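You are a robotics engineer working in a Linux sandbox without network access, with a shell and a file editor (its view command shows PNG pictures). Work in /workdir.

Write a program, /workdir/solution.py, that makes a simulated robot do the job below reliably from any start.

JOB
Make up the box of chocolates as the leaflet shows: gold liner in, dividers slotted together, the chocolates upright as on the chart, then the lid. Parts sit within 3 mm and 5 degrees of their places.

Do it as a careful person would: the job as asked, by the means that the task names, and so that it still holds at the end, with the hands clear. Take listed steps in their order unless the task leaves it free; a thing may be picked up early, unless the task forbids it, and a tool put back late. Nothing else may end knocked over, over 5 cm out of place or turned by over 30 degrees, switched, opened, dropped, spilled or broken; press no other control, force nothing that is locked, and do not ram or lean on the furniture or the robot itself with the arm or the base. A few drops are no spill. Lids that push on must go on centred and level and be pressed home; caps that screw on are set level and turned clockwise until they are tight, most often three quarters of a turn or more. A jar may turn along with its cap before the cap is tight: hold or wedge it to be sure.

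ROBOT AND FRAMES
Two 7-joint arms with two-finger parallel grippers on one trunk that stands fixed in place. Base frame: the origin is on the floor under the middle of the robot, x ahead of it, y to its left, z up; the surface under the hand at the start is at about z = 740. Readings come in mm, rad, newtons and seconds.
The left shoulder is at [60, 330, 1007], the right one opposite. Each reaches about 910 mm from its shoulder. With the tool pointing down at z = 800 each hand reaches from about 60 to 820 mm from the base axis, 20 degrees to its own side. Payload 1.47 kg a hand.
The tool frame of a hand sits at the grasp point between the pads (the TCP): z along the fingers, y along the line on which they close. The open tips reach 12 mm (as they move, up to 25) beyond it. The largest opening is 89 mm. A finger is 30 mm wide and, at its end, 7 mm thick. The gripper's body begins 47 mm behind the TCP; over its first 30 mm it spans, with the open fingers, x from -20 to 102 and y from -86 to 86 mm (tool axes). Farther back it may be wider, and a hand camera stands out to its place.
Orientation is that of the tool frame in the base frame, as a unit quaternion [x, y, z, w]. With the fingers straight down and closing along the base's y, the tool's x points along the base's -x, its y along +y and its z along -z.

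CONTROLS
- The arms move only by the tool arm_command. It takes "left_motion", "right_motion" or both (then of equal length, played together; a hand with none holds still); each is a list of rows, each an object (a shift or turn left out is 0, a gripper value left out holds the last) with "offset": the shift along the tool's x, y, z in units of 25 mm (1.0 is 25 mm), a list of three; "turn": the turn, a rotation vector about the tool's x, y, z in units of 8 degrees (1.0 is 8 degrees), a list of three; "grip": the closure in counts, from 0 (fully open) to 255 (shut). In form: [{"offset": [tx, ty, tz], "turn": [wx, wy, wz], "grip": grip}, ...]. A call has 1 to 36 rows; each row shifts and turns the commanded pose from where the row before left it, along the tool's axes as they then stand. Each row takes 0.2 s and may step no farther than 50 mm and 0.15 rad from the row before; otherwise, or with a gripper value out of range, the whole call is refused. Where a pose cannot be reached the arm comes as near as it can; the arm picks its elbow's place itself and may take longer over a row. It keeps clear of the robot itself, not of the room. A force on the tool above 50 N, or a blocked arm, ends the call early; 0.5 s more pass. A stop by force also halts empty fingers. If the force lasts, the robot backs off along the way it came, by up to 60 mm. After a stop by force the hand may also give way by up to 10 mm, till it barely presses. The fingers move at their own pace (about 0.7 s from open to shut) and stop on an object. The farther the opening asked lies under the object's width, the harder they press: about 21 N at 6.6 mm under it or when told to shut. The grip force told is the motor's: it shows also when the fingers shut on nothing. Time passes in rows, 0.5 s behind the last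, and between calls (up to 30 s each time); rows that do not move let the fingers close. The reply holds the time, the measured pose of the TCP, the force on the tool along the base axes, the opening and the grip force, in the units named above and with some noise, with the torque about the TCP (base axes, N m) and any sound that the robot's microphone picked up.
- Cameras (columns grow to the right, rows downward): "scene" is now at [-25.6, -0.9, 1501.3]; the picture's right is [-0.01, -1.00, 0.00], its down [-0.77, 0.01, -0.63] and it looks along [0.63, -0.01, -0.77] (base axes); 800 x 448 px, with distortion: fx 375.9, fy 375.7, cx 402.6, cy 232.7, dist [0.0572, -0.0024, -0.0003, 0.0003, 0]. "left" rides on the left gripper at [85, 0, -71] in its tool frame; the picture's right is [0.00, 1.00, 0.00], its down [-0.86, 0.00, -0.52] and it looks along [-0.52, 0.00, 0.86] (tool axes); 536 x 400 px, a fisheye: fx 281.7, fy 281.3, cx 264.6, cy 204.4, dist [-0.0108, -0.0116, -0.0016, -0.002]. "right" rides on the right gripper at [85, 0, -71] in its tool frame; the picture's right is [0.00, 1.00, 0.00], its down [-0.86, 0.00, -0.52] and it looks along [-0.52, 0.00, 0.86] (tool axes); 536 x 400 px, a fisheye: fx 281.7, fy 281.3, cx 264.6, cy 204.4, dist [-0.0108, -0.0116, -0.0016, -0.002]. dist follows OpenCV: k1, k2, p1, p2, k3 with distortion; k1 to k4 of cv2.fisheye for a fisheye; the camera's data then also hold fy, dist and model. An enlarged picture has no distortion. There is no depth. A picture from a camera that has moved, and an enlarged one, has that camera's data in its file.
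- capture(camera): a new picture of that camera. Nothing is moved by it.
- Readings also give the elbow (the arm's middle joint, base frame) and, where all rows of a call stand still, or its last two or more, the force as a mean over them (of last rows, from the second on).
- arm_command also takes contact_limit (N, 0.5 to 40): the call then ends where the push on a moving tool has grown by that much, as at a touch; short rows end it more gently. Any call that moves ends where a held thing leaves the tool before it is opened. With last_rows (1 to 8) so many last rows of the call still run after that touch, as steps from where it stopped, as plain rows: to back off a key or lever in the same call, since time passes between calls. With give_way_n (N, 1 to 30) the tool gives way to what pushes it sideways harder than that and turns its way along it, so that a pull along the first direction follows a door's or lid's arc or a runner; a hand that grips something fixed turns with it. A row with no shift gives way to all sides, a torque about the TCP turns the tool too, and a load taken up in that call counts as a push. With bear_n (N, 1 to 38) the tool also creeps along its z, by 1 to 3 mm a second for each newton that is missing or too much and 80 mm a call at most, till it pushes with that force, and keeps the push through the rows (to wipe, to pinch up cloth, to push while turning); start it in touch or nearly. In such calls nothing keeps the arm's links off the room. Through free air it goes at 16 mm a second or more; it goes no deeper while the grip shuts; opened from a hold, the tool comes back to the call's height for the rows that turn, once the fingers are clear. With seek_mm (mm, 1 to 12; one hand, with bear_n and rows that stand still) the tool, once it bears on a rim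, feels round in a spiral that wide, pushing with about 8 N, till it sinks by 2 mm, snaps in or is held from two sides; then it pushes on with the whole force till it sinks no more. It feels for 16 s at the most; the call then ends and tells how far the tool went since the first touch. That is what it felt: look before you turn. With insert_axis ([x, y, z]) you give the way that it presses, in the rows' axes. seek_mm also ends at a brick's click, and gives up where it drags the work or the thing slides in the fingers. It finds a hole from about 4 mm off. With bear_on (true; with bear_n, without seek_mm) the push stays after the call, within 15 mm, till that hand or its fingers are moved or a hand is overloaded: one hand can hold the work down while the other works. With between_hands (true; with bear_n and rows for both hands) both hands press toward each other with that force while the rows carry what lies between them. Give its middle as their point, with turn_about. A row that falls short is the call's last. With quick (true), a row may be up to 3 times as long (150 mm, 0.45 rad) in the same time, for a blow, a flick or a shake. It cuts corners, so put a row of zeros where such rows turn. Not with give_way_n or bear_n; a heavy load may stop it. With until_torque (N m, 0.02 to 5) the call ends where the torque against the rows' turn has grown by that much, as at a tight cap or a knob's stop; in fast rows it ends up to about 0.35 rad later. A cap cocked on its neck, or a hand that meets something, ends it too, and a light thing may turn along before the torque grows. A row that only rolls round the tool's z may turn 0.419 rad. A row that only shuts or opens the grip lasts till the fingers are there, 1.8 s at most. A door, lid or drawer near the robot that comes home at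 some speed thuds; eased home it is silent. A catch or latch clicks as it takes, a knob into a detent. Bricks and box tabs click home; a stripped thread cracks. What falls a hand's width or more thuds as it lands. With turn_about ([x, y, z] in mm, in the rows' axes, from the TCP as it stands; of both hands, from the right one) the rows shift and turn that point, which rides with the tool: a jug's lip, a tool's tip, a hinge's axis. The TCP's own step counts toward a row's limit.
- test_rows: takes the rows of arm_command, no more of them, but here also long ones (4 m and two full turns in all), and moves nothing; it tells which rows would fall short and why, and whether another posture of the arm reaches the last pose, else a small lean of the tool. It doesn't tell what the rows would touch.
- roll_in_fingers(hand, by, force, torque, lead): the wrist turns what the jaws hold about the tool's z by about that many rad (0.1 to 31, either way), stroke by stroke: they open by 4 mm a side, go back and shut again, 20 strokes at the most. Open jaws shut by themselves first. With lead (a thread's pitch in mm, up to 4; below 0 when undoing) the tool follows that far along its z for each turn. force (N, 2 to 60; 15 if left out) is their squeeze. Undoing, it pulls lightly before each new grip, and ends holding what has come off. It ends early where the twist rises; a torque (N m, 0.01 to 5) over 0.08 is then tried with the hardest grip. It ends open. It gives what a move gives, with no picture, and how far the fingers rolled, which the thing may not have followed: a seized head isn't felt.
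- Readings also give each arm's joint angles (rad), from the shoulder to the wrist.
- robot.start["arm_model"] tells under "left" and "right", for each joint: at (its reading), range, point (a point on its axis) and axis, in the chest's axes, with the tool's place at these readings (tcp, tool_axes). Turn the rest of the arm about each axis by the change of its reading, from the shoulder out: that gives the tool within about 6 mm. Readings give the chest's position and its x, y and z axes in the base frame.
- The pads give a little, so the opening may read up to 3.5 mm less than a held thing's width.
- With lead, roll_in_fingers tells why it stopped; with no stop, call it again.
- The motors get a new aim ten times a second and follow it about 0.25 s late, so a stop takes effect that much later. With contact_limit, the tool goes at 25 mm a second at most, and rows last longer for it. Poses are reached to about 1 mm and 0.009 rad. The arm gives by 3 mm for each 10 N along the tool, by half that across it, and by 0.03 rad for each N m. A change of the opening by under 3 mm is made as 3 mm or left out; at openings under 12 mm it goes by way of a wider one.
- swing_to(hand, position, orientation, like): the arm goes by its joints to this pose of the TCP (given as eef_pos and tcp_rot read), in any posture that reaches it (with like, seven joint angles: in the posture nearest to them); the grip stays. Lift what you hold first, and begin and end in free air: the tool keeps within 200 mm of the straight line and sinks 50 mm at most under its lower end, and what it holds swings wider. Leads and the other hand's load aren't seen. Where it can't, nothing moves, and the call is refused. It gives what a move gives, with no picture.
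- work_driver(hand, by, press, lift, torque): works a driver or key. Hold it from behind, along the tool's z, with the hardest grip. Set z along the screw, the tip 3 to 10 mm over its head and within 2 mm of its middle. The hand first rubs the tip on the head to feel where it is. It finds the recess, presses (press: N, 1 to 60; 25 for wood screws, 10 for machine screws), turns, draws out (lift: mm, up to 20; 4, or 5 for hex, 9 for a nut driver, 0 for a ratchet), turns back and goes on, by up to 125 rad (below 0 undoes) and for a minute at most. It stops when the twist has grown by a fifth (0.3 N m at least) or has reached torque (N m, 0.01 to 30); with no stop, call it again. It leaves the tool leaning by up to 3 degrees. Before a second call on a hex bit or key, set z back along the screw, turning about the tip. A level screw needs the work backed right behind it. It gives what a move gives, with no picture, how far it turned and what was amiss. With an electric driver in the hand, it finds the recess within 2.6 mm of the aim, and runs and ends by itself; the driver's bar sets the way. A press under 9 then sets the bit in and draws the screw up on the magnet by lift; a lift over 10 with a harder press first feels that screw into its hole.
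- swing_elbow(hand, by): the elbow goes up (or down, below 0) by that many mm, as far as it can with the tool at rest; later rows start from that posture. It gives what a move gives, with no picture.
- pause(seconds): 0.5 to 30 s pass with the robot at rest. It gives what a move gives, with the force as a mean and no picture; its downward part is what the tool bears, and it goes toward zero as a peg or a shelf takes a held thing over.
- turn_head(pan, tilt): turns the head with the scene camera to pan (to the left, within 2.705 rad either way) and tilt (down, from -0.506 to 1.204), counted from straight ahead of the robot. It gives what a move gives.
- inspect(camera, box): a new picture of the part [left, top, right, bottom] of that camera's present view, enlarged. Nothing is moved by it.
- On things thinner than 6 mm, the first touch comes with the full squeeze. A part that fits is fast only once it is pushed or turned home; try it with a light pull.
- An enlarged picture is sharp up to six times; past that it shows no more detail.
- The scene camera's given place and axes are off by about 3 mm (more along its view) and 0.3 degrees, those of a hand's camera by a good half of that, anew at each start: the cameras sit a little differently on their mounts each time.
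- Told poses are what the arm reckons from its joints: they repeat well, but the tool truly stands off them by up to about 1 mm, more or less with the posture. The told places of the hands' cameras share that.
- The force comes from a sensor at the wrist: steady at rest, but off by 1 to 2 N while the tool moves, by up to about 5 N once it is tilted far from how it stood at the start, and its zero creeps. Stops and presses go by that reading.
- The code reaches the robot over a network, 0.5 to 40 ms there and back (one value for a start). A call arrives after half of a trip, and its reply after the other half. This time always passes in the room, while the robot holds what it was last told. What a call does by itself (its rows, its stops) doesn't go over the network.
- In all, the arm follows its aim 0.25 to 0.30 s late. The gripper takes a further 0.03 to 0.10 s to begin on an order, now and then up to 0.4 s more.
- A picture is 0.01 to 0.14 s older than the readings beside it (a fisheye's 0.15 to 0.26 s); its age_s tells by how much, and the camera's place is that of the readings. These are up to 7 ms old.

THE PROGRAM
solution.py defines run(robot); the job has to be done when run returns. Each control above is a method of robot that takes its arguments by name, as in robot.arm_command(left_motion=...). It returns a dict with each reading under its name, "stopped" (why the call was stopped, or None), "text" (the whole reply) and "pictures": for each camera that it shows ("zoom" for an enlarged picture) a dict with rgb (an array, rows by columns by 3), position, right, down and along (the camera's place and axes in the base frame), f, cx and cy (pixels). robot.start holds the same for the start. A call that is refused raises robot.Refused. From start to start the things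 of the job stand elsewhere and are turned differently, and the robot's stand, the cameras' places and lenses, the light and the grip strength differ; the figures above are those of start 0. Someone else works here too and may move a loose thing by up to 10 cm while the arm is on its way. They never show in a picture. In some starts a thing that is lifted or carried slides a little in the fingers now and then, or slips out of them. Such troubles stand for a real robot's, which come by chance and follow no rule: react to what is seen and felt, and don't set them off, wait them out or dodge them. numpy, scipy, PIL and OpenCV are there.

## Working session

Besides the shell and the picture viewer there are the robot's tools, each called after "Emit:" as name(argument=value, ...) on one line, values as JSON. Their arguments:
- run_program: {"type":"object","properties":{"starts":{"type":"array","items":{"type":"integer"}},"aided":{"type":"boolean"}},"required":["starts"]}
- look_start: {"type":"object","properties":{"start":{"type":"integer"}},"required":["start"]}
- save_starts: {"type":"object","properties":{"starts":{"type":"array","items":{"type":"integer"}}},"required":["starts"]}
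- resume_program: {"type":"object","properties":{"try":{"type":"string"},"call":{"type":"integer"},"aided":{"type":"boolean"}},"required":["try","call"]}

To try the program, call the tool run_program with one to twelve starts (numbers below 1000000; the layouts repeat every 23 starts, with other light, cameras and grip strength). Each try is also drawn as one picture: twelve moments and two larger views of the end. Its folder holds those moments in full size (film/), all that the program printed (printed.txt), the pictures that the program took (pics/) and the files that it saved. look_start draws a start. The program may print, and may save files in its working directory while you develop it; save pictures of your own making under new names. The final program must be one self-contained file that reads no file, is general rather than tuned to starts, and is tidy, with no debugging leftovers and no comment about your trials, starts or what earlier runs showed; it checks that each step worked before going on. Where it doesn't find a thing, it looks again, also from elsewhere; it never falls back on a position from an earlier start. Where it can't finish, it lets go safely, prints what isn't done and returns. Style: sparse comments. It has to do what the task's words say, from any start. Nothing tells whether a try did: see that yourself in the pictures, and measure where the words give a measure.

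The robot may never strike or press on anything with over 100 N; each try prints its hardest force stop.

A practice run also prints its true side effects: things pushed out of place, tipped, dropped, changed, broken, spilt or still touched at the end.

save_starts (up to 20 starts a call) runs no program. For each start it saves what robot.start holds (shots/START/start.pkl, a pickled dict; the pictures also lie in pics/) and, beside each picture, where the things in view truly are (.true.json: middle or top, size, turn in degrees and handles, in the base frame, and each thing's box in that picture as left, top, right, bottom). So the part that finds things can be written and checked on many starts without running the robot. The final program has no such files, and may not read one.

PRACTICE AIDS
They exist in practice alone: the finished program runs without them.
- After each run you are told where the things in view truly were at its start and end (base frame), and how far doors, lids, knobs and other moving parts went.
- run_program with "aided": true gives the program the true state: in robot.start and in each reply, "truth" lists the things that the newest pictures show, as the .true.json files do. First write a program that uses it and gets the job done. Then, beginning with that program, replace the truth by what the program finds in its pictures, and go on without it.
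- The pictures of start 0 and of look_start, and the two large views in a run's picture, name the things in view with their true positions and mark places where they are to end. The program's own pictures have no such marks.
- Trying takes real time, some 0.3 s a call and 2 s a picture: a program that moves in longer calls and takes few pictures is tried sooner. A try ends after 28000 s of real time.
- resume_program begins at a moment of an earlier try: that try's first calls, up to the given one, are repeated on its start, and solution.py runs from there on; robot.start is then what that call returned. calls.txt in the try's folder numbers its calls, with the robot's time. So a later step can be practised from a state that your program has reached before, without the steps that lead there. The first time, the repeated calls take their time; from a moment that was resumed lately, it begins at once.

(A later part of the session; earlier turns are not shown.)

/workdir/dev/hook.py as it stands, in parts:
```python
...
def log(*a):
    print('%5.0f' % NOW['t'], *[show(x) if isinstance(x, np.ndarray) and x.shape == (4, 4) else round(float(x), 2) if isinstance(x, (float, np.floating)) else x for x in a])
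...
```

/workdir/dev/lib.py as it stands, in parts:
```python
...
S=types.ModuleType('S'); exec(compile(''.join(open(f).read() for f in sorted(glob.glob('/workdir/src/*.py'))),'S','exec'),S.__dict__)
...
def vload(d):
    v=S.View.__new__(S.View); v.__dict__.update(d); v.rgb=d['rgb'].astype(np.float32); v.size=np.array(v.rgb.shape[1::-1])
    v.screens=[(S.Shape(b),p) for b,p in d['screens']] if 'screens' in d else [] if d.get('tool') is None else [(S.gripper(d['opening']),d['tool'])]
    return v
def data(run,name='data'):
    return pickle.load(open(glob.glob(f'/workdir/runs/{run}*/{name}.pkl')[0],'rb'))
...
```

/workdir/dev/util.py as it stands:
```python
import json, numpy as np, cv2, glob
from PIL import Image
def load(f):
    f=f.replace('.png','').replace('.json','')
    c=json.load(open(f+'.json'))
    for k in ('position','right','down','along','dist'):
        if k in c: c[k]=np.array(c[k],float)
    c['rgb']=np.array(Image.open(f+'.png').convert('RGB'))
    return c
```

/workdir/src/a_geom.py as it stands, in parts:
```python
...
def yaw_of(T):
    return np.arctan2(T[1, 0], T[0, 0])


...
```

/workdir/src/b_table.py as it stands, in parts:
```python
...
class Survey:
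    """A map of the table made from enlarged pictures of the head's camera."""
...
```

```bash
cd /workdir && cat src/f_job.py; cat dev/hook.py; cat dev/e21.py; cat dev/lib.py dev/lg.sh dev/ed.py
```

```text
# ---------------------------------------------------------------- the job

CHART_ROWS = (('raspberry', 'white', 'green tea', 'dark'),
              ('gold foil', 'strawberry', 'strawberry', 'gold foil'),
              ('dark', 'green tea', 'white', 'raspberry'))
PITCH, BOX_FLOOR, LINER_FLOOR = 42.0, 3.6, 2.1
CELLS = [(kind, np.array([(column - 1.5) * PITCH, (1 - line) * PITCH, LINER_FLOOR + HEIGHT / 2]))
         for line, kinds in enumerate(CHART_ROWS) for column, kind in enumerate(kinds)]
DIVIDER_SEATS = ([pose([0, y, LINER_FLOOR]) for y in (-PITCH / 2, PITCH / 2)]
                 + [pose([x, 0, LINER_FLOOR], np.pi / 2 * Z) for x in (0, -PITCH, PITCH)])


class Job(Workplace):
    def easier(self, arm, T):
        """Of a pose for the load and the same half turned, the one that suits the arm."""
        def effort(T):
            tool = T @ inv(arm.hold)
            return 100 * (not arm.reaches(tool)) + abs(arm.split(tool)[6]) + arm.stretch(tool) / 200
        return min((T, T @ HALF_TURN), key=effort)

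    def station_box(self):
        """Sets the box on even ground that both arms reach."""
        spots, far = self.free_spots((68 + 22, 89 + 22), self.box)
        if not len(spots):
            return
        spot = spots[np.argmin(far + 2 * np.maximum(450 - spots[:, 0], 0))]
        arm = self.pick(self.box).arm
        goal = self.easier(arm, pose(spot, np.pi / 2 * Z))
        arm.go(shifted(arm.tool, 15 * Z))
        self.see_load(arm, arm.look(self.box.outline(10)))
        self.travel(arm, shifted(goal, 12 * Z) @ inv(arm.hold), 20.0)
        arm.feel(-Z, 16)
        self.let_go(arm)
        self.box.pose = pose([*self.box.place[:2], spot[2]], yaw_of(self.box.pose) * Z)

    def measure_base(self, arm):
        self.see_base(self.behold(arm, self.box.outline(12), 110), 2.5)

    def look_past(self, arm, over):
        """Liner and lid hide the base: they are held aside, turned as they will go on, to see both."""
        views, across = [], unit(over[:3, 1] * [1, 1, 0])
        bulge = (apply(over @ arm.hold, [0, 0, 0]) - over[:3, 3]) @ across
        for side in (-1, 1):
            T = shifted(over, 95 * side * across - 35 * unit(over[:3, 0] * [1, 1, 0]))
            T = lifted(T, T[2, 3] + 6 - room(self.heights(6), apply(T, arm.bulk())))
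            if side * bulge > -10 and arm.stretch(T) < 640:
                self.travel(arm, T, 5.0)
                self.see_load(arm, arm.look(arm.load.outline(8)))
                views += arm.look(self.box.outline(12))
        self.see_base(views, 2.5)

    def lower(self, arm, seat, hover, near, level):
        """Brings the load over its seat on the base and feels its way down; tries again where it stands on a rim."""
        thing = arm.load
        seat = inv(self.base.pose) @ self.easier(arm, self.base.pose @ seat)

        def goal(rise, aside=(0, 0)):
            return self.base.pose @ pose([*aside, rise]) @ seat @ inv(arm.hold)

        def look(unsure):
            views = arm.look(self.liner.outline(6))
            self.see_base(views, unsure)
            self.see_load(arm, views)

        for aside in 2 * max(near[:2]) * np.array([(0, 0), (0, 0), (1, 1), (-1, -1), (1, -1), (-1, 1)]):
            if thing in self.dividers:
                self.travel(arm, goal(hover + 36))
                look(1.5)
                arm.go(goal(hover))
                look(0.3)
            else:
                self.look_past(arm, goal(hover + 6))
                self.travel(arm, goal(hover), 0.0)
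                self.see_load(arm, arm.look(thing.outline(8)))
            arm.trim(goal(hover, aside), near, level, 25)
            arm.feel(-self.base.pose[:3, 2], hover + 6, 2.0, 1.2)
            self.note('lowered', (inv(self.base.pose @ seat) @ thing.pose))
            if apply(inv(self.base.pose @ seat), thing.place)[2] < 2.5:
                return self.base.pose @ seat
            arm.go(shifted(arm.tool, (goal(hover + 6) - arm.tool)[2, 3] * Z))
        raise Trouble(f"the {thing.name} doesn't go home")

    def confirm(self, arm, thing, seat):
        """Looks whether a part that has been let go sits in its place."""
        views = self.behold(arm, self.box.outline(12), 110, yaw_of(arm.tool), 30)
        thing.pose, quality = sure_fit(views, thing.shape, seat, [1, 1, 1.5, 0.015, 0.015, 0.01], self.covers(thing))
        miss = (thing.outline() - apply(seat, thing.shape.corners)) @ self.base.pose[:3, :3]
        self.note('confirm', abs(miss).max(0), quality)
        if quality < 0.65 or abs(miss).max() > 3.5:
            raise Trouble(f"the {thing.name} doesn't sit right")
        self.packed[thing] = None

    def fit_liner(self):
        arm = self.pick(self.liner).arm
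        seat = self.lower(arm, pose(BOX_FLOOR * Z), 14.0, [0.3, 0.3, 1.0], [0.007, 0.007, 0.003])
        self.let_go(arm)
        self.confirm(arm, self.liner, seat)
        self.liner.pose = pose([*self.liner.place[:2], seat[2, 3]], yaw_of(self.liner.pose) * Z) if self.is_level(self.box) else self.liner.pose

    def seek(self, divider):
        """Finds a divider that has strayed, by what has changed on the table since it stood in the rack."""
        before, gone = self.before
        divider.pose = None
        lines = list(self.survey.changes(before, 2 * divider.shape.hi[0], gone))
        lines.append((self.survey.on_map(gone.middle), yaw_of(gone.pose), 0.07))
        for point, yaw, score in sorted(lines, key=lambda line: -line[2]):
            along = np.outer(np.linspace(-1, 1, 41), heading(yaw) * divider.shape.hi[0])
            middle = self.survey.seen_at(point, np.percentile(self.heights(0)[cells(point + along)], 70) + 9)
            points = apply(pose(middle, yaw * Z), corners(divider.shape.lo - 25, divider.shape.hi + 20))
            arm = min(self.arms, key=lambda arm: np.linalg.norm(arm.shoulder - middle))
            views = [view for aside in (60, -60) for view in self.behold(arm, points, 110, yaw, aside)]
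            T, quality = fit_strip(views, divider.shape, middle, yaw, self.covers(Thing(divider.shape, pose(middle))))
            self.note('seek', middle, np.degrees(yaw), score, T @ pose(9 * Z), np.degrees(angle(T[:3, 2], Z)), quality)
            if quality > 0.8:
                divider.pose = T
                self.fixed = self.survey.clutter(self.things)
                return
        raise Trouble(f"the {divider.name} doesn't show")

    def hand_over(self, giver):
        """The other hand takes a divider that is held by its long edges; the hands lean toward each other."""
        divider, taker = giver.load, next(arm for arm in self.arms if arm is not giver)
        self.see_load(giver, giver.look(divider.outline(8)))
        grasps = [g for g in face_grasps(np.eye(4)) if abs(g.tool[0, 3] - inv(giver.hold)[0, 3]) > 37 and g.tool[2, 2] < -0.999]
        spots, far = self.free_spots((20, 20), divider)
        heights, options = self.heights(12), []
        for spot in spots[np.argsort(far + 2 * np.maximum(450 - spots[:, 0], 0))[:600:100]]:
            for yaw in np.add.outer([0, np.pi], [-0.5, 0, 0.5]).ravel():
                T = pose(spot, yaw * Z) @ pose(turn=np.pi / 4 * giver.sign * np.sign(np.cos(yaw)) * X)
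                for grasp in grasps:
                    tools = {giver: T @ inv(giver.hold), taker: T @ grasp.tool}
                    rise = 20 - min(room(heights, apply(tool, arm.bulk())) for arm, tool in tools.items())
                    tools = {arm: shifted(tool, rise * Z) for arm, tool in tools.items()}
                    if all(arm.reaches(tool) and arm.sign * tool[1, 2] < -0.3 for arm, tool in tools.items()):
                        cost = grasp.cost + rise / 30 + sum(abs(arm.split(tool)[6]) for arm, tool in tools.items())
                        options.append((cost, len(options), tools[giver], grasp))
        if not options:
            raise Trouble('there is no room to pass the divider on')
        _, _, tool, grasp = min(options)
        self.travel(giver, tool)
        inside = grasp.tool
        taker.grip(20)
        taker.go(divider.pose @ inside @ pose(-150 * Z))
        views = []
        for step in ([-20, 0, -70], [0, 0, -45]):
            taker.go(divider.pose @ inside @ pose(step))
            views += taker.look(divider.outline(8))
        hand = [(gripper(giver.opening), giver.tool, 1.0)]
        T, quality = sure_fit(views, divider.shape, divider.pose, [1.5, 1, 1, 0.05, 0.01, 0.01], hand)
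        self.note('hand over', inv(divider.pose) @ T, quality, giver.split(giver.tool)[3:], taker.split(taker.tool)[3:])
        divider.pose = T if quality > 0.7 else divider.pose
        grasp.tool, grasp.arm = divider.pose @ inside, taker
        taker.go(grasp.tool @ pose(-15 * Z))
        taker.trim(grasp.tool @ pose(-15 * Z), 0.5)
        taker.feel(taker.tool[:3, 2], 15, 3.0)
        self.close_on(taker, divider, grasp)
        giver.load = None
        giver.grip(30)
        giver.go(giver.tool @ pose(-120 * Z))
        return taker

    def lay_flat(self, arm):
        """Lets a divider that is held askew fall on its face, on even ground."""
        divider = arm.load
        spots, far = self.free_spots((45, 105), divider)
        heights = self.heights(10)
        for spot in spots[np.argsort(far)[::20]]:
            for yaw in (-np.pi / 2, np.pi / 2):
                T = tool_down([0, 0, 0], yaw) @ pose(turn=0.55 * (arm.opening < 6) * X)
                T = shifted(T, spot - apply(T @ arm.hold, 9 * Z))
                T = shifted(T, (3 - room(heights, apply(T, arm.bulk()))) * Z)
                if arm.reaches(T) and apply(T @ arm.hold, 9 * Z)[2] < spot[2] + 22:
                    self.travel(arm, T)
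                    arm.load = None
                    arm.grip(40)
                    return arm.go(shifted(arm.tool, 40 * Z))
        raise Trouble('there is no room to lay the divider down')

    def take_divider(self, divider):
        """Returns the arm that holds the divider upright by its top edge."""
        if self.before is None:
            self.before = Survey(self.overview()), Thing(divider.shape, divider.pose)
        elif not any(arm.load for arm in self.arms):
            self.seek(divider)
        grasp = self.pick(divider)
        if grasp.turn is None:
            return grasp.arm
        if grasp.arm.opening > 15.5:
            return self.hand_over(grasp.arm)
        self.lay_flat(grasp.arm)
        self.look_round()
        return self.take_divider(divider)

    def fit_divider(self, divider, seat):
        arm = self.take_divider(divider)
        across = abs((self.base.pose @ seat)[:3, 1])
        near, level = (0.45 - 0.3 * across, 0.0015) if divider.shape is LONG else (0.3 + 0.2 * across, 0.005)
        seat = self.lower(arm, seat, 21.5, [*near[:2], 1.0], [0.007, 0.007, level])
        self.let_go(arm)
        self.confirm(arm, divider, seat)
        divider.pose, self.before = seat, None

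    def free_cells(self, kind, arm):
        taken = list(self.packed.values())
        return [i for i, (wanted, place) in enumerate(CELLS) if wanted == kind and i not in taken
                and arm.stretch(tool_down(apply(self.liner.pose, place + 45 * Z), 0)) < 632]

    def pack_chocolate(self, sweet):
        grasp = self.pick(sweet)
        arm = grasp.arm
        free = self.free_cells(sweet.kind, arm)
        if grasp.turn is not None or not free:
            return self.set_aside(arm, grasp.turn or 0.0)
        index = min(free, key=lambda i: np.linalg.norm(apply(self.liner.pose, CELLS[i][1]) - sweet.place))
        place = apply(self.liner.pose, CELLS[index][1])
        yaw = arm.outward(place) + np.clip(arm.split(arm.tool)[6], -1.6, 1.6)

        def goal(rise):
            T = tool_down([0, 0, 0], yaw)
            T[:2, 3] = (apply(self.liner.pose, CELLS[index][1]) - apply(T @ arm.hold, [0, 0, 0]))[:2]
            T[2, 3] = apply(self.liner.pose, CELLS[index][1] * [1, 1, 0] + LINER.hi[2] * Z)[2] + tip_reach(arm.opening) + rise
            return T

        self.travel(arm, goal(24))
        self.see_base(arm.look(self.liner.outline(6)), 1.0)
        self.see_load(arm, arm.look(sweet.outline(14)))
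        arm.go(goal(14))
        arm.trim(goal(14), [0.4, 0.4, 1.0], 0.009)
        if arm.feel(-Z, arm.tool[2, 3] - goal(1.2)[2, 3], 2.5) and arm.tool[2, 3] > goal(3.5)[2, 3]:
            raise Trouble('the chocolate met something in the box')
        self.note('release', inv(self.liner.pose @ pose(CELLS[index][1])) @ sweet.pose)
        self.let_go(arm)
        self.sweets.remove(sweet)
        self.packed[sweet] = index
        sweet.pose = self.liner.pose @ pose(CELLS[index][1])
        found = fit_chocolate(arm.look(sweet.outline(16)), sweet.place, [2.5, 2.5, 0.05], Z, 0.01)
        self.note('landed', inv(sweet.pose) @ found.pose, found.kind, found.quality)

    def set_aside(self, arm, turn):
        """Puts a chocolate down on even ground that both arms reach, turned by so much about the fingers' axis."""
        sweet = arm.load
        spots, far = self.free_spots((34, 34), sweet)
        cost = np.linalg.norm(spots - sweet.place, axis=1) + 20 * np.maximum(far - 660, 0)
        pitch = np.arctan2(arm.tool[2, 0], -arm.tool[2, 2]) + turn
        heights, wide = self.heights(2), self.heights(10)
        for spot in spots[np.argsort(cost)[:2000:8]]:
            for twist in (0, 0.8, -0.8, 1.6, -1.6):
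                T = tool_down(spot, arm.outward(spot) + twist) @ pose(turn=pitch * Y)
                T = shifted(T, (spot - apply(T @ arm.hold, [0, 0, 0])) * [1, 1, 0])
                T = shifted(T, (1.5 - room(heights, apply(T, arm.bulk()))) * Z)
                low = apply(T @ arm.hold, [0, 0, 0])[2] - spot[2] < 21
                if low and arm.reaches(T) and room(wide, apply(T, arm.bulk())) > 0.5:
                    self.travel(arm, shifted(T, 14 * Z))
                    arm.feel(-Z, 14)
                    self.let_go(arm)
                    axis = sweet.pose[:3, 2] if sweet.tilt > 0.8 else Z
                    sweet.pose = Chocolate([*sweet.place[:2], spot[2] + HEIGHT / 2], axis).pose
                    return
        raise Trouble('there is no room to set a chocolate down')

    def fit_lid(self):
        arm = self.pick(self.lid).arm
        seat = self.lower(arm, pose((13 - BOX_FLOOR) * Z), 17.0, [0.3, 0.3, 1.0], [0.007, 0.007, 0.003])
        for force in (4, 8):
            arm.feel(-Z, 5, force, 1.0)
            self.note('pressed', inv(seat) @ self.lid.pose, arm.force)
        self.let_go(arm)
        self.confirm(arm, self.lid, seat)

    def note(self, *a):
        pass

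    def next_chocolate(self):
        held = [arm.load for arm in self.arms if arm.load]
        if not held + self.sweets:
            raise Trouble("the next chocolate doesn't show")
        self.pack_chocolate(min(held or self.sweets, key=lambda sweet: np.linalg.norm(sweet.place - self.box.place)))

    def attempt(self, step, *arguments):
        for count in range(4):
            try:
                if count:
                    self.recover()
                return step(*arguments)
            except Trouble as trouble:
                self.note('TROUBLE', trouble)
        raise Trouble('no way on')

    def work(self):
        self.begin()
        self.attempt(self.station_box)
        self.attempt(self.fit_liner)
        for divider, seat in zip(self.dividers, DIVIDER_SEATS):
            try:
                self.attempt(self.fit_divider, divider, seat)
            except Trouble:
                self.recover()
        for _ in range(30):
            if sum(index is not None for index in self.packed.values()) < 12:
                self.attempt(self.next_chocolate)
        self.attempt(self.fit_lid)
        for arm in self.arms:
            self.park(arm)


def run(robot):
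    Job(robot).work()


# ======== dev hooks
import sys, pickle, time, json, glob, os, traceback
np.set_printoptions(precision=2, suppress=True, linewidth=220)
NOW = {'t': 0, 'n': 0, 'fits': []}
_read = Arm.read
def _r(self, reply):
    _read(self, reply); self.reply = reply; NOW['t'] = reply['time_s']
    if reply.get('stopped'): log('   stop', self.side, reply['stopped'][:110], self.tool[:3, 3], 'F', self.force, 'w', self.opening)
Arm.read = _r
def log(*a):
    print('%5.0f' % NOW['t'], *[show(x) if isinstance(x, np.ndarray) and x.shape == (4, 4) else round(float(x), 2) if isinstance(x, (float, np.floating)) else x for x in a])
def keep(name, obj):
    pickle.dump(obj, open(name + '.pkl', 'wb'))
def vdump(v):
    return dict(rgb=v.rgb.astype(np.uint8), f=v.f, centre=v.centre, T=v.T, screens=[(s.blocks, p) for s, p in v.screens])
def show(T):
    return '%s %s' % (np.round(T[:3, 3], 2), np.round(np.degrees(rotvec(T)), 2))
def sname(shape):
    return next((k for k, v in globals().items() if v is shape), None)
def truth():
    layout = int(os.getcwd().split('start')[-1].split('_')[0].split('/')[0]) % 23
    seen = {}
    for f in glob.glob(f'/workdir/shots/{layout}/pics/*.true.json'):
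        for t in json.load(open(f))['things']: seen[(t['name'], tuple(t['centre']))] = t
    return [seen[k] for k in sorted(seen)]
_fit, _fitc = sure_fit, fit_chocolate
def dump(**k):
    NOW['n'] += 1
    os.makedirs('fits', exist_ok=True)
    for v in k['views']:
        v['rgb'] = cv2.imencode('.jpg', v['rgb'], [cv2.IMWRITE_JPEG_QUALITY, 97, cv2.IMWRITE_JPEG_SAMPLING_FACTOR, cv2.IMWRITE_JPEG_SAMPLING_FACTOR_444])[1]
    keep('fits/%d' % NOW['n'], k)
    return '#%d' % NOW['n']
def sure_fit(views, shape, T, spread, others=(), pivot=None):
    r = _fit(views, shape, T, spread, others, pivot)
    who = sys._getframe(1).f_code.co_name
    if sname(shape) and who not in ('find', 'find_board'):
        n = dump(views=[vdump(v) for v in views], shape=sname(shape), T=T, spread=spread, pivot=pivot, others=[(sname(s) or s.blocks, p, m) for s, p, m in others], result=r)
        log('   fit', n, who, sname(shape), inv(T) @ r[0] if pivot is None else inv(pivot) @ r[0] @ inv(T) @ pivot, 'q', r[1])
    return r
def fit_chocolate(views, centre, spread, axis=None, lean=0.2, count=700):
    r = _fitc(views, centre, spread, axis, lean, count)
    who = sys._getframe(1).f_code.co_name
    if who != 'find_chocolates':
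        n = dump(views=[vdump(v) for v in views], shape='SWEET', T=np.array(centre), spread=spread, axis=axis, lean=lean, result=(r.pose, r.quality))
        log('   fit', n, who, r.kind, r.place, r.place - centre, 'tilt %.0f' % np.degrees(r.tilt), 'q', r.quality)
    return r
Job.note = lambda self, *a: log(' ', *a)
def wrap(cls, name, after=None):
    f = getattr(cls, name)
    def g(self, *a, **k):
        if after is None: log(name, *[x.name for x in a if isinstance(x, Thing)], *[x.place for x in a if isinstance(x, Thing) and x.pose is not None])
        r = f(self, *a, **k)
        if after: after(self, r, *a)
        return r
    setattr(cls, name, g)
_strip = fit_strip
def fit_strip(views, shape, middle, yaw, others):
    t0 = time.time(); r = _strip(views, shape, middle, yaw, others)
    log('   fit', dump(views=[vdump(v) for v in views], shape=sname(shape), middle=middle, yaw=yaw, others=[(sname(s) or s.blocks, p, m) for s, p, m in others], result=r), 'strip', '%.0f s' % (time.time() - t0))
    return r
for _n in ('hand_over', 'lay_flat', 'station_box', 'fit_liner', 'fit_divider', 'pack_chocolate', 'set_aside', 'fit_lid'): wrap(Job, _n)
wrap(Job, 'look_round', lambda s, r, *a: log('look_round', len(s.sweets), 'box', s.box.pose, 'board', s.board))
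wrap(Job, 'pick', lambda s, g, *a: log('  picked', g.arm.side, 'w', g.arm.opening, 'N', g.arm.squeeze, 'split', g.arm.split(g.tool)[3:], 'stretch %.0f' % g.arm.stretch(g.tool), 'turn', g.turn))
def _kept(s, r, *a):
    NOW['sv'] = NOW.get('sv', 0) + 1
    keep('survey%d' % NOW['sv'], dict(views=[vdump(v) for v in s.survey.views], board=s.board, before=s.before and ([vdump(v) for v in s.before[0].views], sname(s.before[1].shape), s.before[1].pose), things=[(t.name, t.pose, t in s.packed) for t in s.things]))
wrap(Job, 'look_round', _kept)
_trim = Arm.trim
def trim(self, goal, *a, **k):
    t = NOW['t']; r = _trim(self, goal, *a, **k)
    if NOW['t'] - t > 5 or not r: log('   trim', r, '%.0fs' % (NOW['t'] - t), goal[:3, 3] - self.tool[:3, 3], 1000 * rotvec(goal @ inv(self.tool)))
    return r
Arm.trim = trim
_look = Arm.look
def look(self, points):
    before = self.tool; r = _look(self, points)
    if NOW.get('v'): log('      look', inv(before) @ r[0].tool, inv(before) @ r[-1].tool, len(r))
    return r
Arm.look = look
_run = run
def run(robot):
    sys.stdout = open('log.txt', 'w', buffering=1)
    t0 = time.time()
    try:
        _run(robot)
    except Exception:
        traceback.print_exc(file=sys.stdout)
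    log('end, real %.0f s' % (time.time() - t0))

import random
R = random.Random(int(os.getcwd().split('start')[-1].split('_')[0]))
_lower = Job.lower
DROP = {'left': 0}
def lower(self, arm, seat, hover, near, level):
    if arm.load in self.dividers and DROP['left']:
        DROP['left'] -= 1
        goal = self.easier(arm, self.base.pose @ seat) @ pose((hover + 36) * Z) @ inv(arm.hold)
        rows = arm.rows([lifted(arm.tool, arm.tool[2, 3] + 15), goal], 30.0)
        k = R.choice([0, R.randrange(len(rows)), R.randrange(len(rows))])
        log('DROP at row', k, 'of', len(rows))
        if k == 0: arm.grip(8)
        else:
            rows[k]['grip'] = 200
            arm.play(rows[:k + 3])
    return _lower(self, arm, seat, hover, near, level)
Job.lower = lower
def work(self):
    self.begin()
    self.attempt(self.station_box)
    self.attempt(self.fit_liner)
    for divider, seat in zip(self.dividers, DIVIDER_SEATS):
        DROP['left'] = 1
        try: self.attempt(self.fit_divider, divider, seat)
        except Trouble:
            log('GAVE UP'); self.before = None; self.recover()
    for arm in self.arms: self.park(arm)
Job.work = work
import sys; sys.path.insert(0,'/workdir/dev')
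import glob,types,time,pickle,json,os
from util import *; from draw import *
S=types.ModuleType('S'); exec(compile(''.join(open(f).read() for f in sorted(glob.glob('/workdir/src/*.py'))),'S','exec'),S.__dict__)
np.set_printoptions(precision=2,suppress=True,linewidth=220)
def vload(d):
    v=S.View.__new__(S.View); v.__dict__.update(d); v.rgb=d['rgb'].astype(np.float32); v.size=np.array(v.rgb.shape[1::-1])
    v.screens=[(S.Shape(b),p) for b,p in d['screens']] if 'screens' in d else [] if d.get('tool') is None else [(S.gripper(d['opening']),d['tool'])]
    return v
def data(run,name='data'):
    return pickle.load(open(glob.glob(f'/workdir/runs/{run}*/{name}.pkl')[0],'rb'))
def show(T):
    return '%s %s' % (np.round(T[:3, 3], 2), np.round(np.degrees(S.rotvec(T)), 2))
def truth(layout):
    seen={}
    for f in glob.glob(f'/workdir/shots/{layout%23}/pics/*.true.json'):
        for t in json.load(open(f))['things']: seen[(t['name'],tuple(t['centre']))]=t
    return [seen[k] for k in sorted(seen)]
RUNS=sorted(glob.glob('/workdir/runs/01[123]*/data.pkl'),key=lambda f:int(f.split('start')[1].split('/')[0])%23)
#!/bin/bash
# lg.sh RUNDIR-prefix [from-pattern] : log without fits
for d in /workdir/runs/$1*; do echo "== $d"; sed -n "/${2:-.}/,\$p" $d/log.txt | grep -v "^ *File\|^    [ ~^]*$\|${3:-fit #}" | sed 's/stopped in row \([0-9]*\) ([a-z]* hand): the force on the tool changed by as much as was asked; the commanded[^[]*/touch \1 /' | cut -c1-170; done
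def sub(p, *pairs):
    p='/workdir/'+p
    s=open(p).read()
    for a,b in pairs:
        assert a in s, (p,a)
        s=s.replace(a,b)
    open(p,'w').write(s)
def between(p,a,b,new):
    p='/workdir/'+p
    s=open(p).read(); i=s.index(a); j=s.index(b,i) if b else len(s)
    open(p,'w').write(s[:i]+new+s[j:])
```

```bash
cd /workdir && ls runs/027_start104 && dev/lg.sh 027 fit_divider | grep -v "touch\|trim\|picked\|look_round" | cut -c1-200 | head -120; cat dev/q4.py
```

```text
calls.txt
film
film.png
fits
log.txt
pics
printed.txt
solution.py
survey1.pkl
survey10.pkl
survey11.pkl
survey12.pkl
survey13.pkl
survey14.pkl
survey15.pkl
survey16.pkl
survey17.pkl
survey18.pkl
survey19.pkl
survey2.pkl
survey3.pkl
survey4.pkl
survey5.pkl
survey6.pkl
survey7.pkl
survey8.pkl
survey9.pkl
== /workdir/runs/027_start104
  125 fit_divider long divider [ 621.77 -283.47  752.91]
  146 DROP at row 6 of 16
  148   TROUBLE the long divider slipped in the fingers
  159 fit_divider long divider [ 494.92 -128.74  796.74]
  170   seek [ 615.56 -280.7   768.91] -90.0 0.07 [ 624.17 -282.49  772.31] [-11.51  10.81 -89.44] 14.23 0.38
  183   seek [ 300.12 -556.25  749.  ] 135.0 0.01 [ 297.73 -555.14  753.81] [-18.61 -59.87 127.7 ] 49.3 0.05
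  190   seek [ 242.1  -533.86  794.  ] 135.0 0.0 [ 227.93 -508.4   791.2 ] [ 13.11  31.6  128.93] 27.25 0.22
  197   seek [ 286.39 -566.34  762.  ] 135.0 0.0 [ 293.35 -571.57  759.79] [ 53.57 133.46  69.61] 124.78 0.05
  197   TROUBLE the long divider doesn't show
  212 fit_divider long divider
  222   seek [ 615.56 -280.7   768.91] -90.0 0.07 [ 630.38 -284.84  757.77] [ 50.46 -50.82 -79.11] 65.16 0.48
  235   seek [ 275.89 -483.58  749.  ] 93.0 0.01 [ 272.39 -479.27  745.89] [118.08 125.34  14.28] 168.09 0.0
  241   seek [ 296.08 -548.18  749.  ] 135.0 0.01 [ 292.17 -547.87  750.66] [-20.25 -57.89 125.4 ] 48.7 0.05
  247   seek [ 286.39 -562.37  762.  ] 135.0 0.0 [ 292.82 -557.51  758.99] [-27.8  -66.45 123.58] 57.06 0.05
  247   TROUBLE the long divider doesn't show
  262 fit_divider long divider
  272   seek [ 615.56 -280.7   768.91] -90.0 0.07 [ 623.22 -284.49  751.02] [ 10.2 -16.  -89.5] 17.09 0.35
  286   seek [ 296.08 -544.14  749.  ] 135.0 0.01 [ 291.86 -540.18  748.38] [-19.01 -56.79 127.87] 47.16 0.06
  292   seek [ 286.39 -562.37  762.  ] 135.0 0.01 [ 293.2  -564.61  762.4 ] [ 56.42 138.76  60.04] 132.69 0.05
  299   seek [ 249.7  -537.66  794.  ] 135.0 0.0 [ 255.9  -531.02  788.99] [ 55.44 133.36  67.05] 126.3 0.11
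  299   TROUBLE the long divider doesn't show
  299 GAVE UP
  314 fit_divider long divider [ 651.77 -283.47  752.91]
  335 DROP at row 7 of 17
  337   TROUBLE the long divider slipped in the fingers
  348 fit_divider long divider [ 476.22 -120.3   795.38]
  358   seek [ 645.28 -280.7   768.91] -90.0 0.07 [ 659.73 -293.92  764.64] [-48.02  47.26 -80.64] 61.19 0.6
  371   seek [ 613.56 -329.05  768.91] 90.0 0.03 [ 613.13 -328.17  757.2 ] [28.86 28.59 86.88] 36.66 0.32
  379   seek [ 660.16 -270.63  777.69] 90.0 0.03 [ 659.84 -256.34  766.22] [55.33 55.42 77.29] 71.34 0.56
  387   seek [ 629.29 -321.19  768.91] 90.0 0.01 [ 623.06 -322.88  772.81] [15.57 15.98 89.17] 20.1 0.22
  387   TROUBLE the long divider doesn't show
  402 fit_divider long divider
  412   seek [ 645.28 -280.7   768.91] -90.0 0.07 [ 660.36 -282.56  763.32] [-48.63  48.49 -80.03] 62.42 0.66
  425   seek [ 613.56 -329.05  768.91] 90.0 0.03 [ 614.04 -325.54  752.63] [18.92 19.56 87.75] 24.58 0.24
  433   seek [ 660.09 -270.6   777.76] 90.0 0.03 [ 659.2  -272.47  764.59] [55.02 55.18 77.43] 70.98 0.63
  441   seek [ 629.29 -321.19  768.91] 90.0 0.01 [ 623.02 -328.54  772.27] [15.95 16.08 89.08] 20.41 0.28
  441   TROUBLE the long divider doesn't show
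  456 fit_divider long divider
  466   seek [ 645.28 -280.7   768.91] -90.0 0.07 [ 659.99 -282.9   764.4 ] [-48.12  47.48 -80.5 ] 61.41 0.63
  479   seek [ 613.56 -329.05  768.91] 90.0 0.03 [ 594.9  -327.41  767.74] [96.2  96.8  46.47] 128.51 0.25
  487   seek [ 660.07 -270.6   777.78] 90.0 0.03 [ 671.7  -277.36  770.6 ] [-1.01 -1.33 90.21] 1.5 0.61
  496   seek [ 629.29 -321.19  768.91] 90.0 0.01 [ 623.83 -322.77  773.21] [22.95 22.63 88.21] 29.05 0.23
  496   TROUBLE the long divider doesn't show
  496 GAVE UP
  511 fit_divider short divider [ 531.77 -283.47  752.91]
  533 DROP at row 0 of 16
  534   TROUBLE the short divider slipped in the fingers
  544 fit_divider short divider [ 528.93 -280.14  774.03]
  554   seek [ 526.41 -280.7   768.91] -90.0 0.07 [ 529.76 -281.08  763.34] [ -0.71   0.18 -89.41] 0.66 0.91
  587   lowered [-0.55 -0.44  2.95] [ 0.13  0.14 -0.24]
  599   lowered [-0.22 -0.67  3.11] [-0.11  0.25  0.27]
  606   lowered [ 1.29 -1.54 20.28] [-0.19 -0.38  0.23]
  616   lowered [-1.14  0.83 20.34] [ 0.18 -0.03 -0.07]
  628   lowered [-0.89 -1.55  2.5 ] [-0.11 -0.2  -0.08]
  638   lowered [ 0.91  0.78 21.  ] [-0.17 -0.17 -0.07]
  640   TROUBLE the short divider doesn't go home
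  650 fit_divider short divider [ 297.42 -518.85  965.18]
  673   lowered [ 0.33 -0.53  3.23] [-0.12  0.39 -0.16]
  678   lowered [ 0.23 -0.26 20.86] [ 0.13 -0.04  0.22]
  686   lowered [ 1.7  -1.21 21.  ] [ 0.02 -0.22  0.04]
  695   lowered [-1.67  0.41 20.27] [-0.32  0.39  0.06]
  706   lowered [-0.23 -1.73  2.77] [-0.21 -0.01 -0.1 ]
  714   lowered [ 1.52  0.84 20.98] [-0.29 -0.24 -0.13]
  715   TROUBLE the short divider doesn't go home
  725 fit_divider short divider [ 299.37 -518.91  964.81]
  741   lowered [0.16 0.14 2.88] [-0.03 -0.27  0.25]
  750   lowered [-0.33 -0.12  2.85] [ 0.12  0.06 -0.06]
  759   lowered [ 0.96 -0.64 21.25] [ 0.02 -0.03 -0.01]
  766   lowered [-1.93 -0.02 20.47] [-0.19 -0.12  0.05]
  773   lowered [-1.21 -1.16 20.04] [0.05 0.15 0.01]
  786   lowered [ 0.76  1.   21.47] [0.01 0.01 0.06]
  787   TROUBLE the short divider doesn't go home
  787 GAVE UP
  797 fit_divider short divider [ 561.77 -283.47  752.91]
  808   TROUBLE the short divider slipped in the fingers
  819 fit_divider short divider [ 557.83 -280.61  753.09]
  829   seek [ 556.12 -280.7   768.91] -90.0 0.07 [ 559.78 -279.87  762.44] [  0.16  -0.04 -89.25] 0.15 1.0
  850 DROP at row 0 of 16
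  850   TROUBLE the short divider slipped in the fingers
  861 fit_divider short divider [ 558.04 -279.91  773.17]
  871   seek [ 556.12 -280.7   768.91] -90.0 0.07 [ 567.24 -279.09  759.05] [-84.64  83.08 -58.38] 110.22 0.78
  882   seek [ 271.86 -435.13  749.  ] 90.0 0.03 [ 266.79 -434.62  744.53] [-127.11 -127.13    0.31] 179.7 0.0
  888   seek [ 286.39 -574.27  762.  ] 135.0 0.03 [ 282.54 -573.15  764.96] [-24.1  -63.44 123.45] 53.99 0.07
  894   seek [ 304.16 -568.37  749.  ] 135.0 0.01 [ 304.7  -572.1   750.64] [ -65.93 -164.11    9.83] 173.03 0.0
  894   TROUBLE the short divider doesn't show
  908 fit_divider short divider
  918   seek [ 556.12 -280.7   768.91] -90.0 0.07 [ 567.9  -279.83  762.5 ] [-69.    67.79 -69.39] 88.9 0.79
  930   seek [ 290.36 -578.24  762.  ] 135.0 0.03 [ 281.53 -576.8   765.11] [-22.92 -57.8  123.89] 49.62 0.07
  936   seek [ 271.86 -435.13  749.  ] 90.0 0.03 [ 270.81 -431.27  751.72] [-120.07 -114.7    18.8 ] 161.77 0.0
  943   seek [ 304.16 -568.37  749.  ] 135.0 0.02 [ 305.15 -568.14  752.77] [ -2.16  -5.48 135.04] 4.62 0.0
  943   TROUBLE the short divider doesn't show
  943 GAVE UP
  957 fit_divider short divider [ 591.77 -283.47  752.91]
  977 DROP at row 2 of 16
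  978   TROUBLE the short divider slipped in the fingers
  989 fit_divider short divider [ 534.51 -215.44  789.76]
  999   seek [ 585.84 -280.7   768.91] -90.0 0.07 [ 590.18 -277.4   762.19] [  0.3   -0.61 -88.99] 0.61 1.0
 1030   lowered [-0.42 -0.45 16.63] [ 0.2   0.36 -0.12]
 1042   lowered [-0.45 -0.29 17.17] [-0.19  0.26 -0.16]
 1055   lowered [ 0.59 -1.67 -0.19] [-0.12 -0.11 -0.13]
 1059   confirm [2.17 0.3  2.22] 1.0
 1063 end, real 863 s
== /workdir/runs/027_start111
  100 fit_divider long divider [ 720.65 -283.56  752.92]
  120 DROP at row 6 of 16
  123   TROUBLE the long divider slipped in the fingers
  134 fit_divider long divider [ 588.37 -133.14  795.66]
  144   seek [ 713.55 -280.87  768.91] -90.0 0.07 [ 694.08 -287.41  760.2 ] [  8.41 -10.94 -89.64] 12.43 0.56
  154   seek [ 242.55 -530.39  794.  ] 153.0 0.0 [ 254.77 -543.84  791.08] [ -45.42 -159.66   36.58] 153.23 0.2
  169   seek [756.14 642.4  768.  ] 0.0 0.0 [754.09 650.82 761.06] [-159.56   -0.53    2.54] 159.5 0.6
  183   seek [ 231.17 -545.57  794.  ] 153.0 0.0 [ 237.8  -543.52  782.92] [ -4.6  -22.56 152.32] 16.75 0.32
  183   TROUBLE the long divider doesn't show
  198 fit_divider long divider
  209   seek [ 713.55 -280.87  768.91] -90.0 0.07 [ 720.57 -279.62  765.42] [-117.71  118.65  -23.46] 160.49 0.35
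  219   seek [ 246.34 -530.39  794.  ] 153.0 0.0 [ 254.11 -535.09  793.63] [ -3.79 -24.18 146.38] 18.26 0.27
  225   seek [ 234.96 -545.57  794.  ] 153.0 0.0 [ 247.8  -552.41  790.84] [  3.44  17.82 151.86] 13.25 0.26
  239   seek [559.38 642.4  768.  ] 0.0 0.0 [558.86 656.67 771.1 ] [-73.96  -0.02  -0.39] 73.96 0.53
  239   TROUBLE the long divider doesn't show
  250 fit_divider long divider
from lib import *
ims=[]
for run,n in (('025_start114',2),('025_start105',6),('025_start109',9)):
    d=data(run,'survey%d'%n); s=S.Survey([vload(v) for v in d['views']])
    im=s.rgb[50:330,100:400][::-1,::-1]; ims.append(cv2.resize(np.uint8(np.clip(im,0,255)),None,fx=1.7,fy=1.7))
cv2.imwrite('m1.png',np.hstack(ims)[...,::-1])
```

```bash
cd /workdir/dev && cat > r1.py <<'E'
from lib import *
ims=[]
for run,n in (('027_start104',2),('027_start104',6),('027_start111',2),('027_start113',2)):
    d=data(run,'survey%d'%n); s=S.Survey([vload(v) for v in d['views']]); b=S.Survey([vload(v) for v in d['before'][0]])
    ch=np.log(s.rgb+12)-np.log(b.rgb+12)
    print(run,n,np.median(ch,(0,1)),ch.std())
    sl=np.s_[60:310,130:390]
    col=[np.clip(b.rgb[sl],0,255),np.clip(s.rgb[sl],0,255),np.clip(128+600*(ch-np.median(ch,(0,1)))[sl],0,255)]
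    ims.append(np.vstack([cv2.resize(np.uint8(c[::-1,::-1]),None,fx=1.3,fy=1.3) for c in col]))
cv2.imwrite('m1.png',np.hstack(ims)[...,::-1])
E
python3 r1.py
```

```text
Traceback (most recent call last):
  File "/workdir/dev/r1.py", line 4, in <module>
    d=data(run,'survey%d'%n); s=S.Survey([vload(v) for v in d['views']]); b=S.Survey([vload(v) for v in d['before'][0]])
                                                                                                        ~~~~~~~~~~~^^^
TypeError: 'NoneType' object is not subscriptable
```

View /workdir/dev/m1.png

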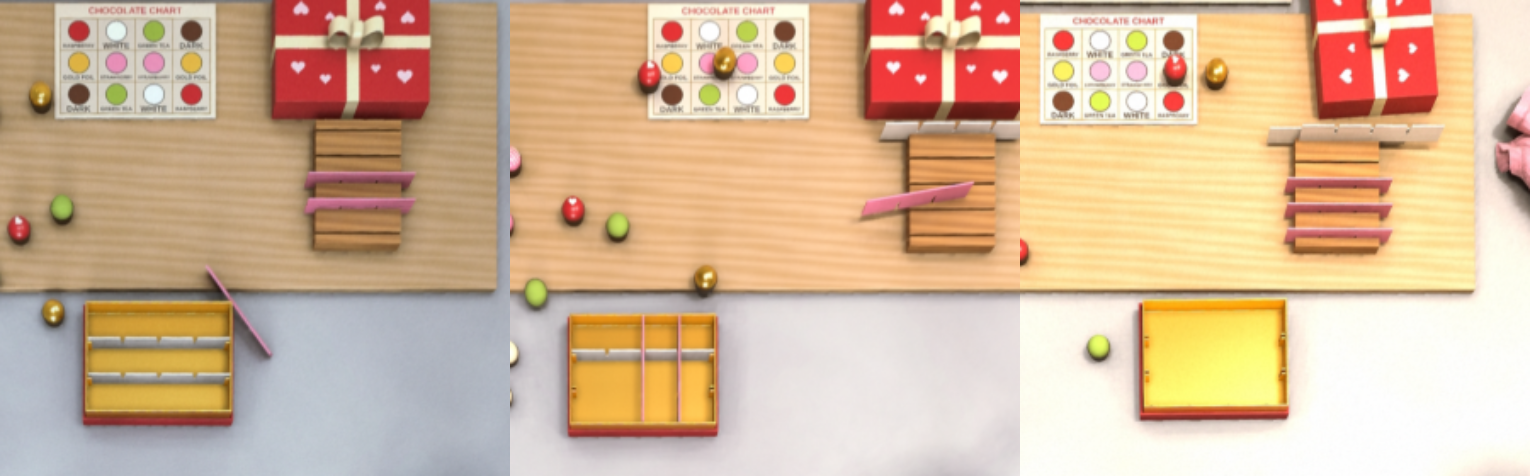

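```bash
cd /workdir/dev && cat > r0.py <<'E'
from lib import *
for run in ('027_start104','027_start111','027_start113'):
    for n in range(1,30):
        try: d=data(run,'survey%d'%n)
        except IndexError: break
        if d['before']: print(run,n,d['before'][1],d['before'][2][:3,3],[(t[1][:3,3].round(),round(np.degrees(S.yaw_of(t[1])))) for t in d['things'] if 'divider' in t[0] and t[1][2,3]>760])
E
python3 r0.py | grep -v '\[\]$'
```

```text
027_start104 3 LONG [ 621.77 -283.47  752.91] [(array([ 495., -129.,  797.]), -92)]
027_start104 7 LONG [ 651.77 -283.47  752.91] [(array([ 476., -120.,  795.]), -93)]
027_start104 11 SHORT [ 531.77 -283.47  752.91] [(array([ 529., -280.,  774.]), -89)]
027_start104 12 SHORT [ 531.77 -283.47  752.91] [(array([ 297., -519.,  965.]), 142)]
027_start104 13 SHORT [ 531.77 -283.47  752.91] [(array([ 299., -519.,  965.]), 142)]
027_start104 15 SHORT [ 561.77 -283.47  752.91] [(array([ 620., -341.,  801.]), -90)]
027_start104 16 SHORT [ 561.77 -283.47  752.91] [(array([ 620., -341.,  801.]), -90), (array([ 558., -280.,  773.]), -89)]
027_start104 17 SHORT [ 561.77 -283.47  752.91] [(array([ 620., -341.,  801.]), -90)]
027_start104 19 SHORT [ 591.77 -283.47  752.91] [(array([ 620., -341.,  801.]), -90), (array([ 535., -215.,  790.]), -110)]
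027_start111 2 LONG [ 720.65 -283.56  752.92] [(array([ 588., -133.,  796.]), -92)]
027_start111 6 LONG [ 750.65 -283.56  752.92] [(array([ 602., -154.,  795.]), -93)]
027_start111 14 SHORT [ 660.65 -283.56  752.92] [(array([ 553., -160.,  794.]), -138)]
027_start111 18 SHORT [ 690.65 -283.56  752.92] [(array([ 745., -260.,  777.]), 90), (array([ 690., -280.,  775.]), -90)]
027_start113 2 LONG [ 720.63 -330.93  752.94] [(array([521., -58., 800.]), 55)]
027_start113 6 LONG [ 750.63 -330.93  752.94] [(array([ 635., -208.,  794.]), -28)]
027_start113 10 SHORT [ 630.63 -330.93  752.94] [(array([467., -23., 800.]), -7)]
027_start113 11 SHORT [ 660.63 -330.93  752.94] [(array([ 687., -329.,  774.]), -90)]
027_start113 12 SHORT [ 660.63 -330.93  752.94] [(array([ 670., -249.,  769.]), 135)]
027_start113 13 SHORT [ 660.63 -330.93  752.94] [(array([ 746., -308.,  762.]), 91)]
027_start113 15 SHORT [ 690.63 -330.93  752.94] [(array([ 609., -204.,  793.]), -62)]
```

```bash
cd /workdir/dev && cat > r1.py <<'E'
from lib import *
ims=[]
for run,n in (('027_start104',3),('027_start104',7),('027_start111',2),('027_start111',6),('027_start113',2)):
    d=data(run,'survey%d'%n); s=S.Survey([vload(v) for v in d['views']]); b=S.Survey([vload(v) for v in d['before'][0]])
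    ch=np.log(s.rgb+12)-np.log(b.rgb+12)
    print(run,n,np.median(ch,(0,1)),ch.std())
    sl=np.s_[80:300,150:380]
    col=[np.clip(b.rgb[sl],0,255),np.clip(s.rgb[sl],0,255),np.clip(128+600*(ch-np.median(ch,(0,1)))[sl],0,255)]
    ims.append(np.vstack([cv2.resize(np.uint8(c[::-1,::-1]),None,fx=1.3,fy=1.3) for c in col]))
cv2.imwrite('m1.png',np.hstack(ims)[...,::-1])
E
python3 r1.py
```

```text
027_start104 3 [0. 0. 0.] 0.046956
027_start104 7 [0. 0. 0.] 0.062867895
027_start111 2 [0. 0. 0.] 0.048839923
027_start111 6 [0. 0. 0.] 0.056778103
027_start113 2 [0.01 0.01 0.  ] 0.050801832
```

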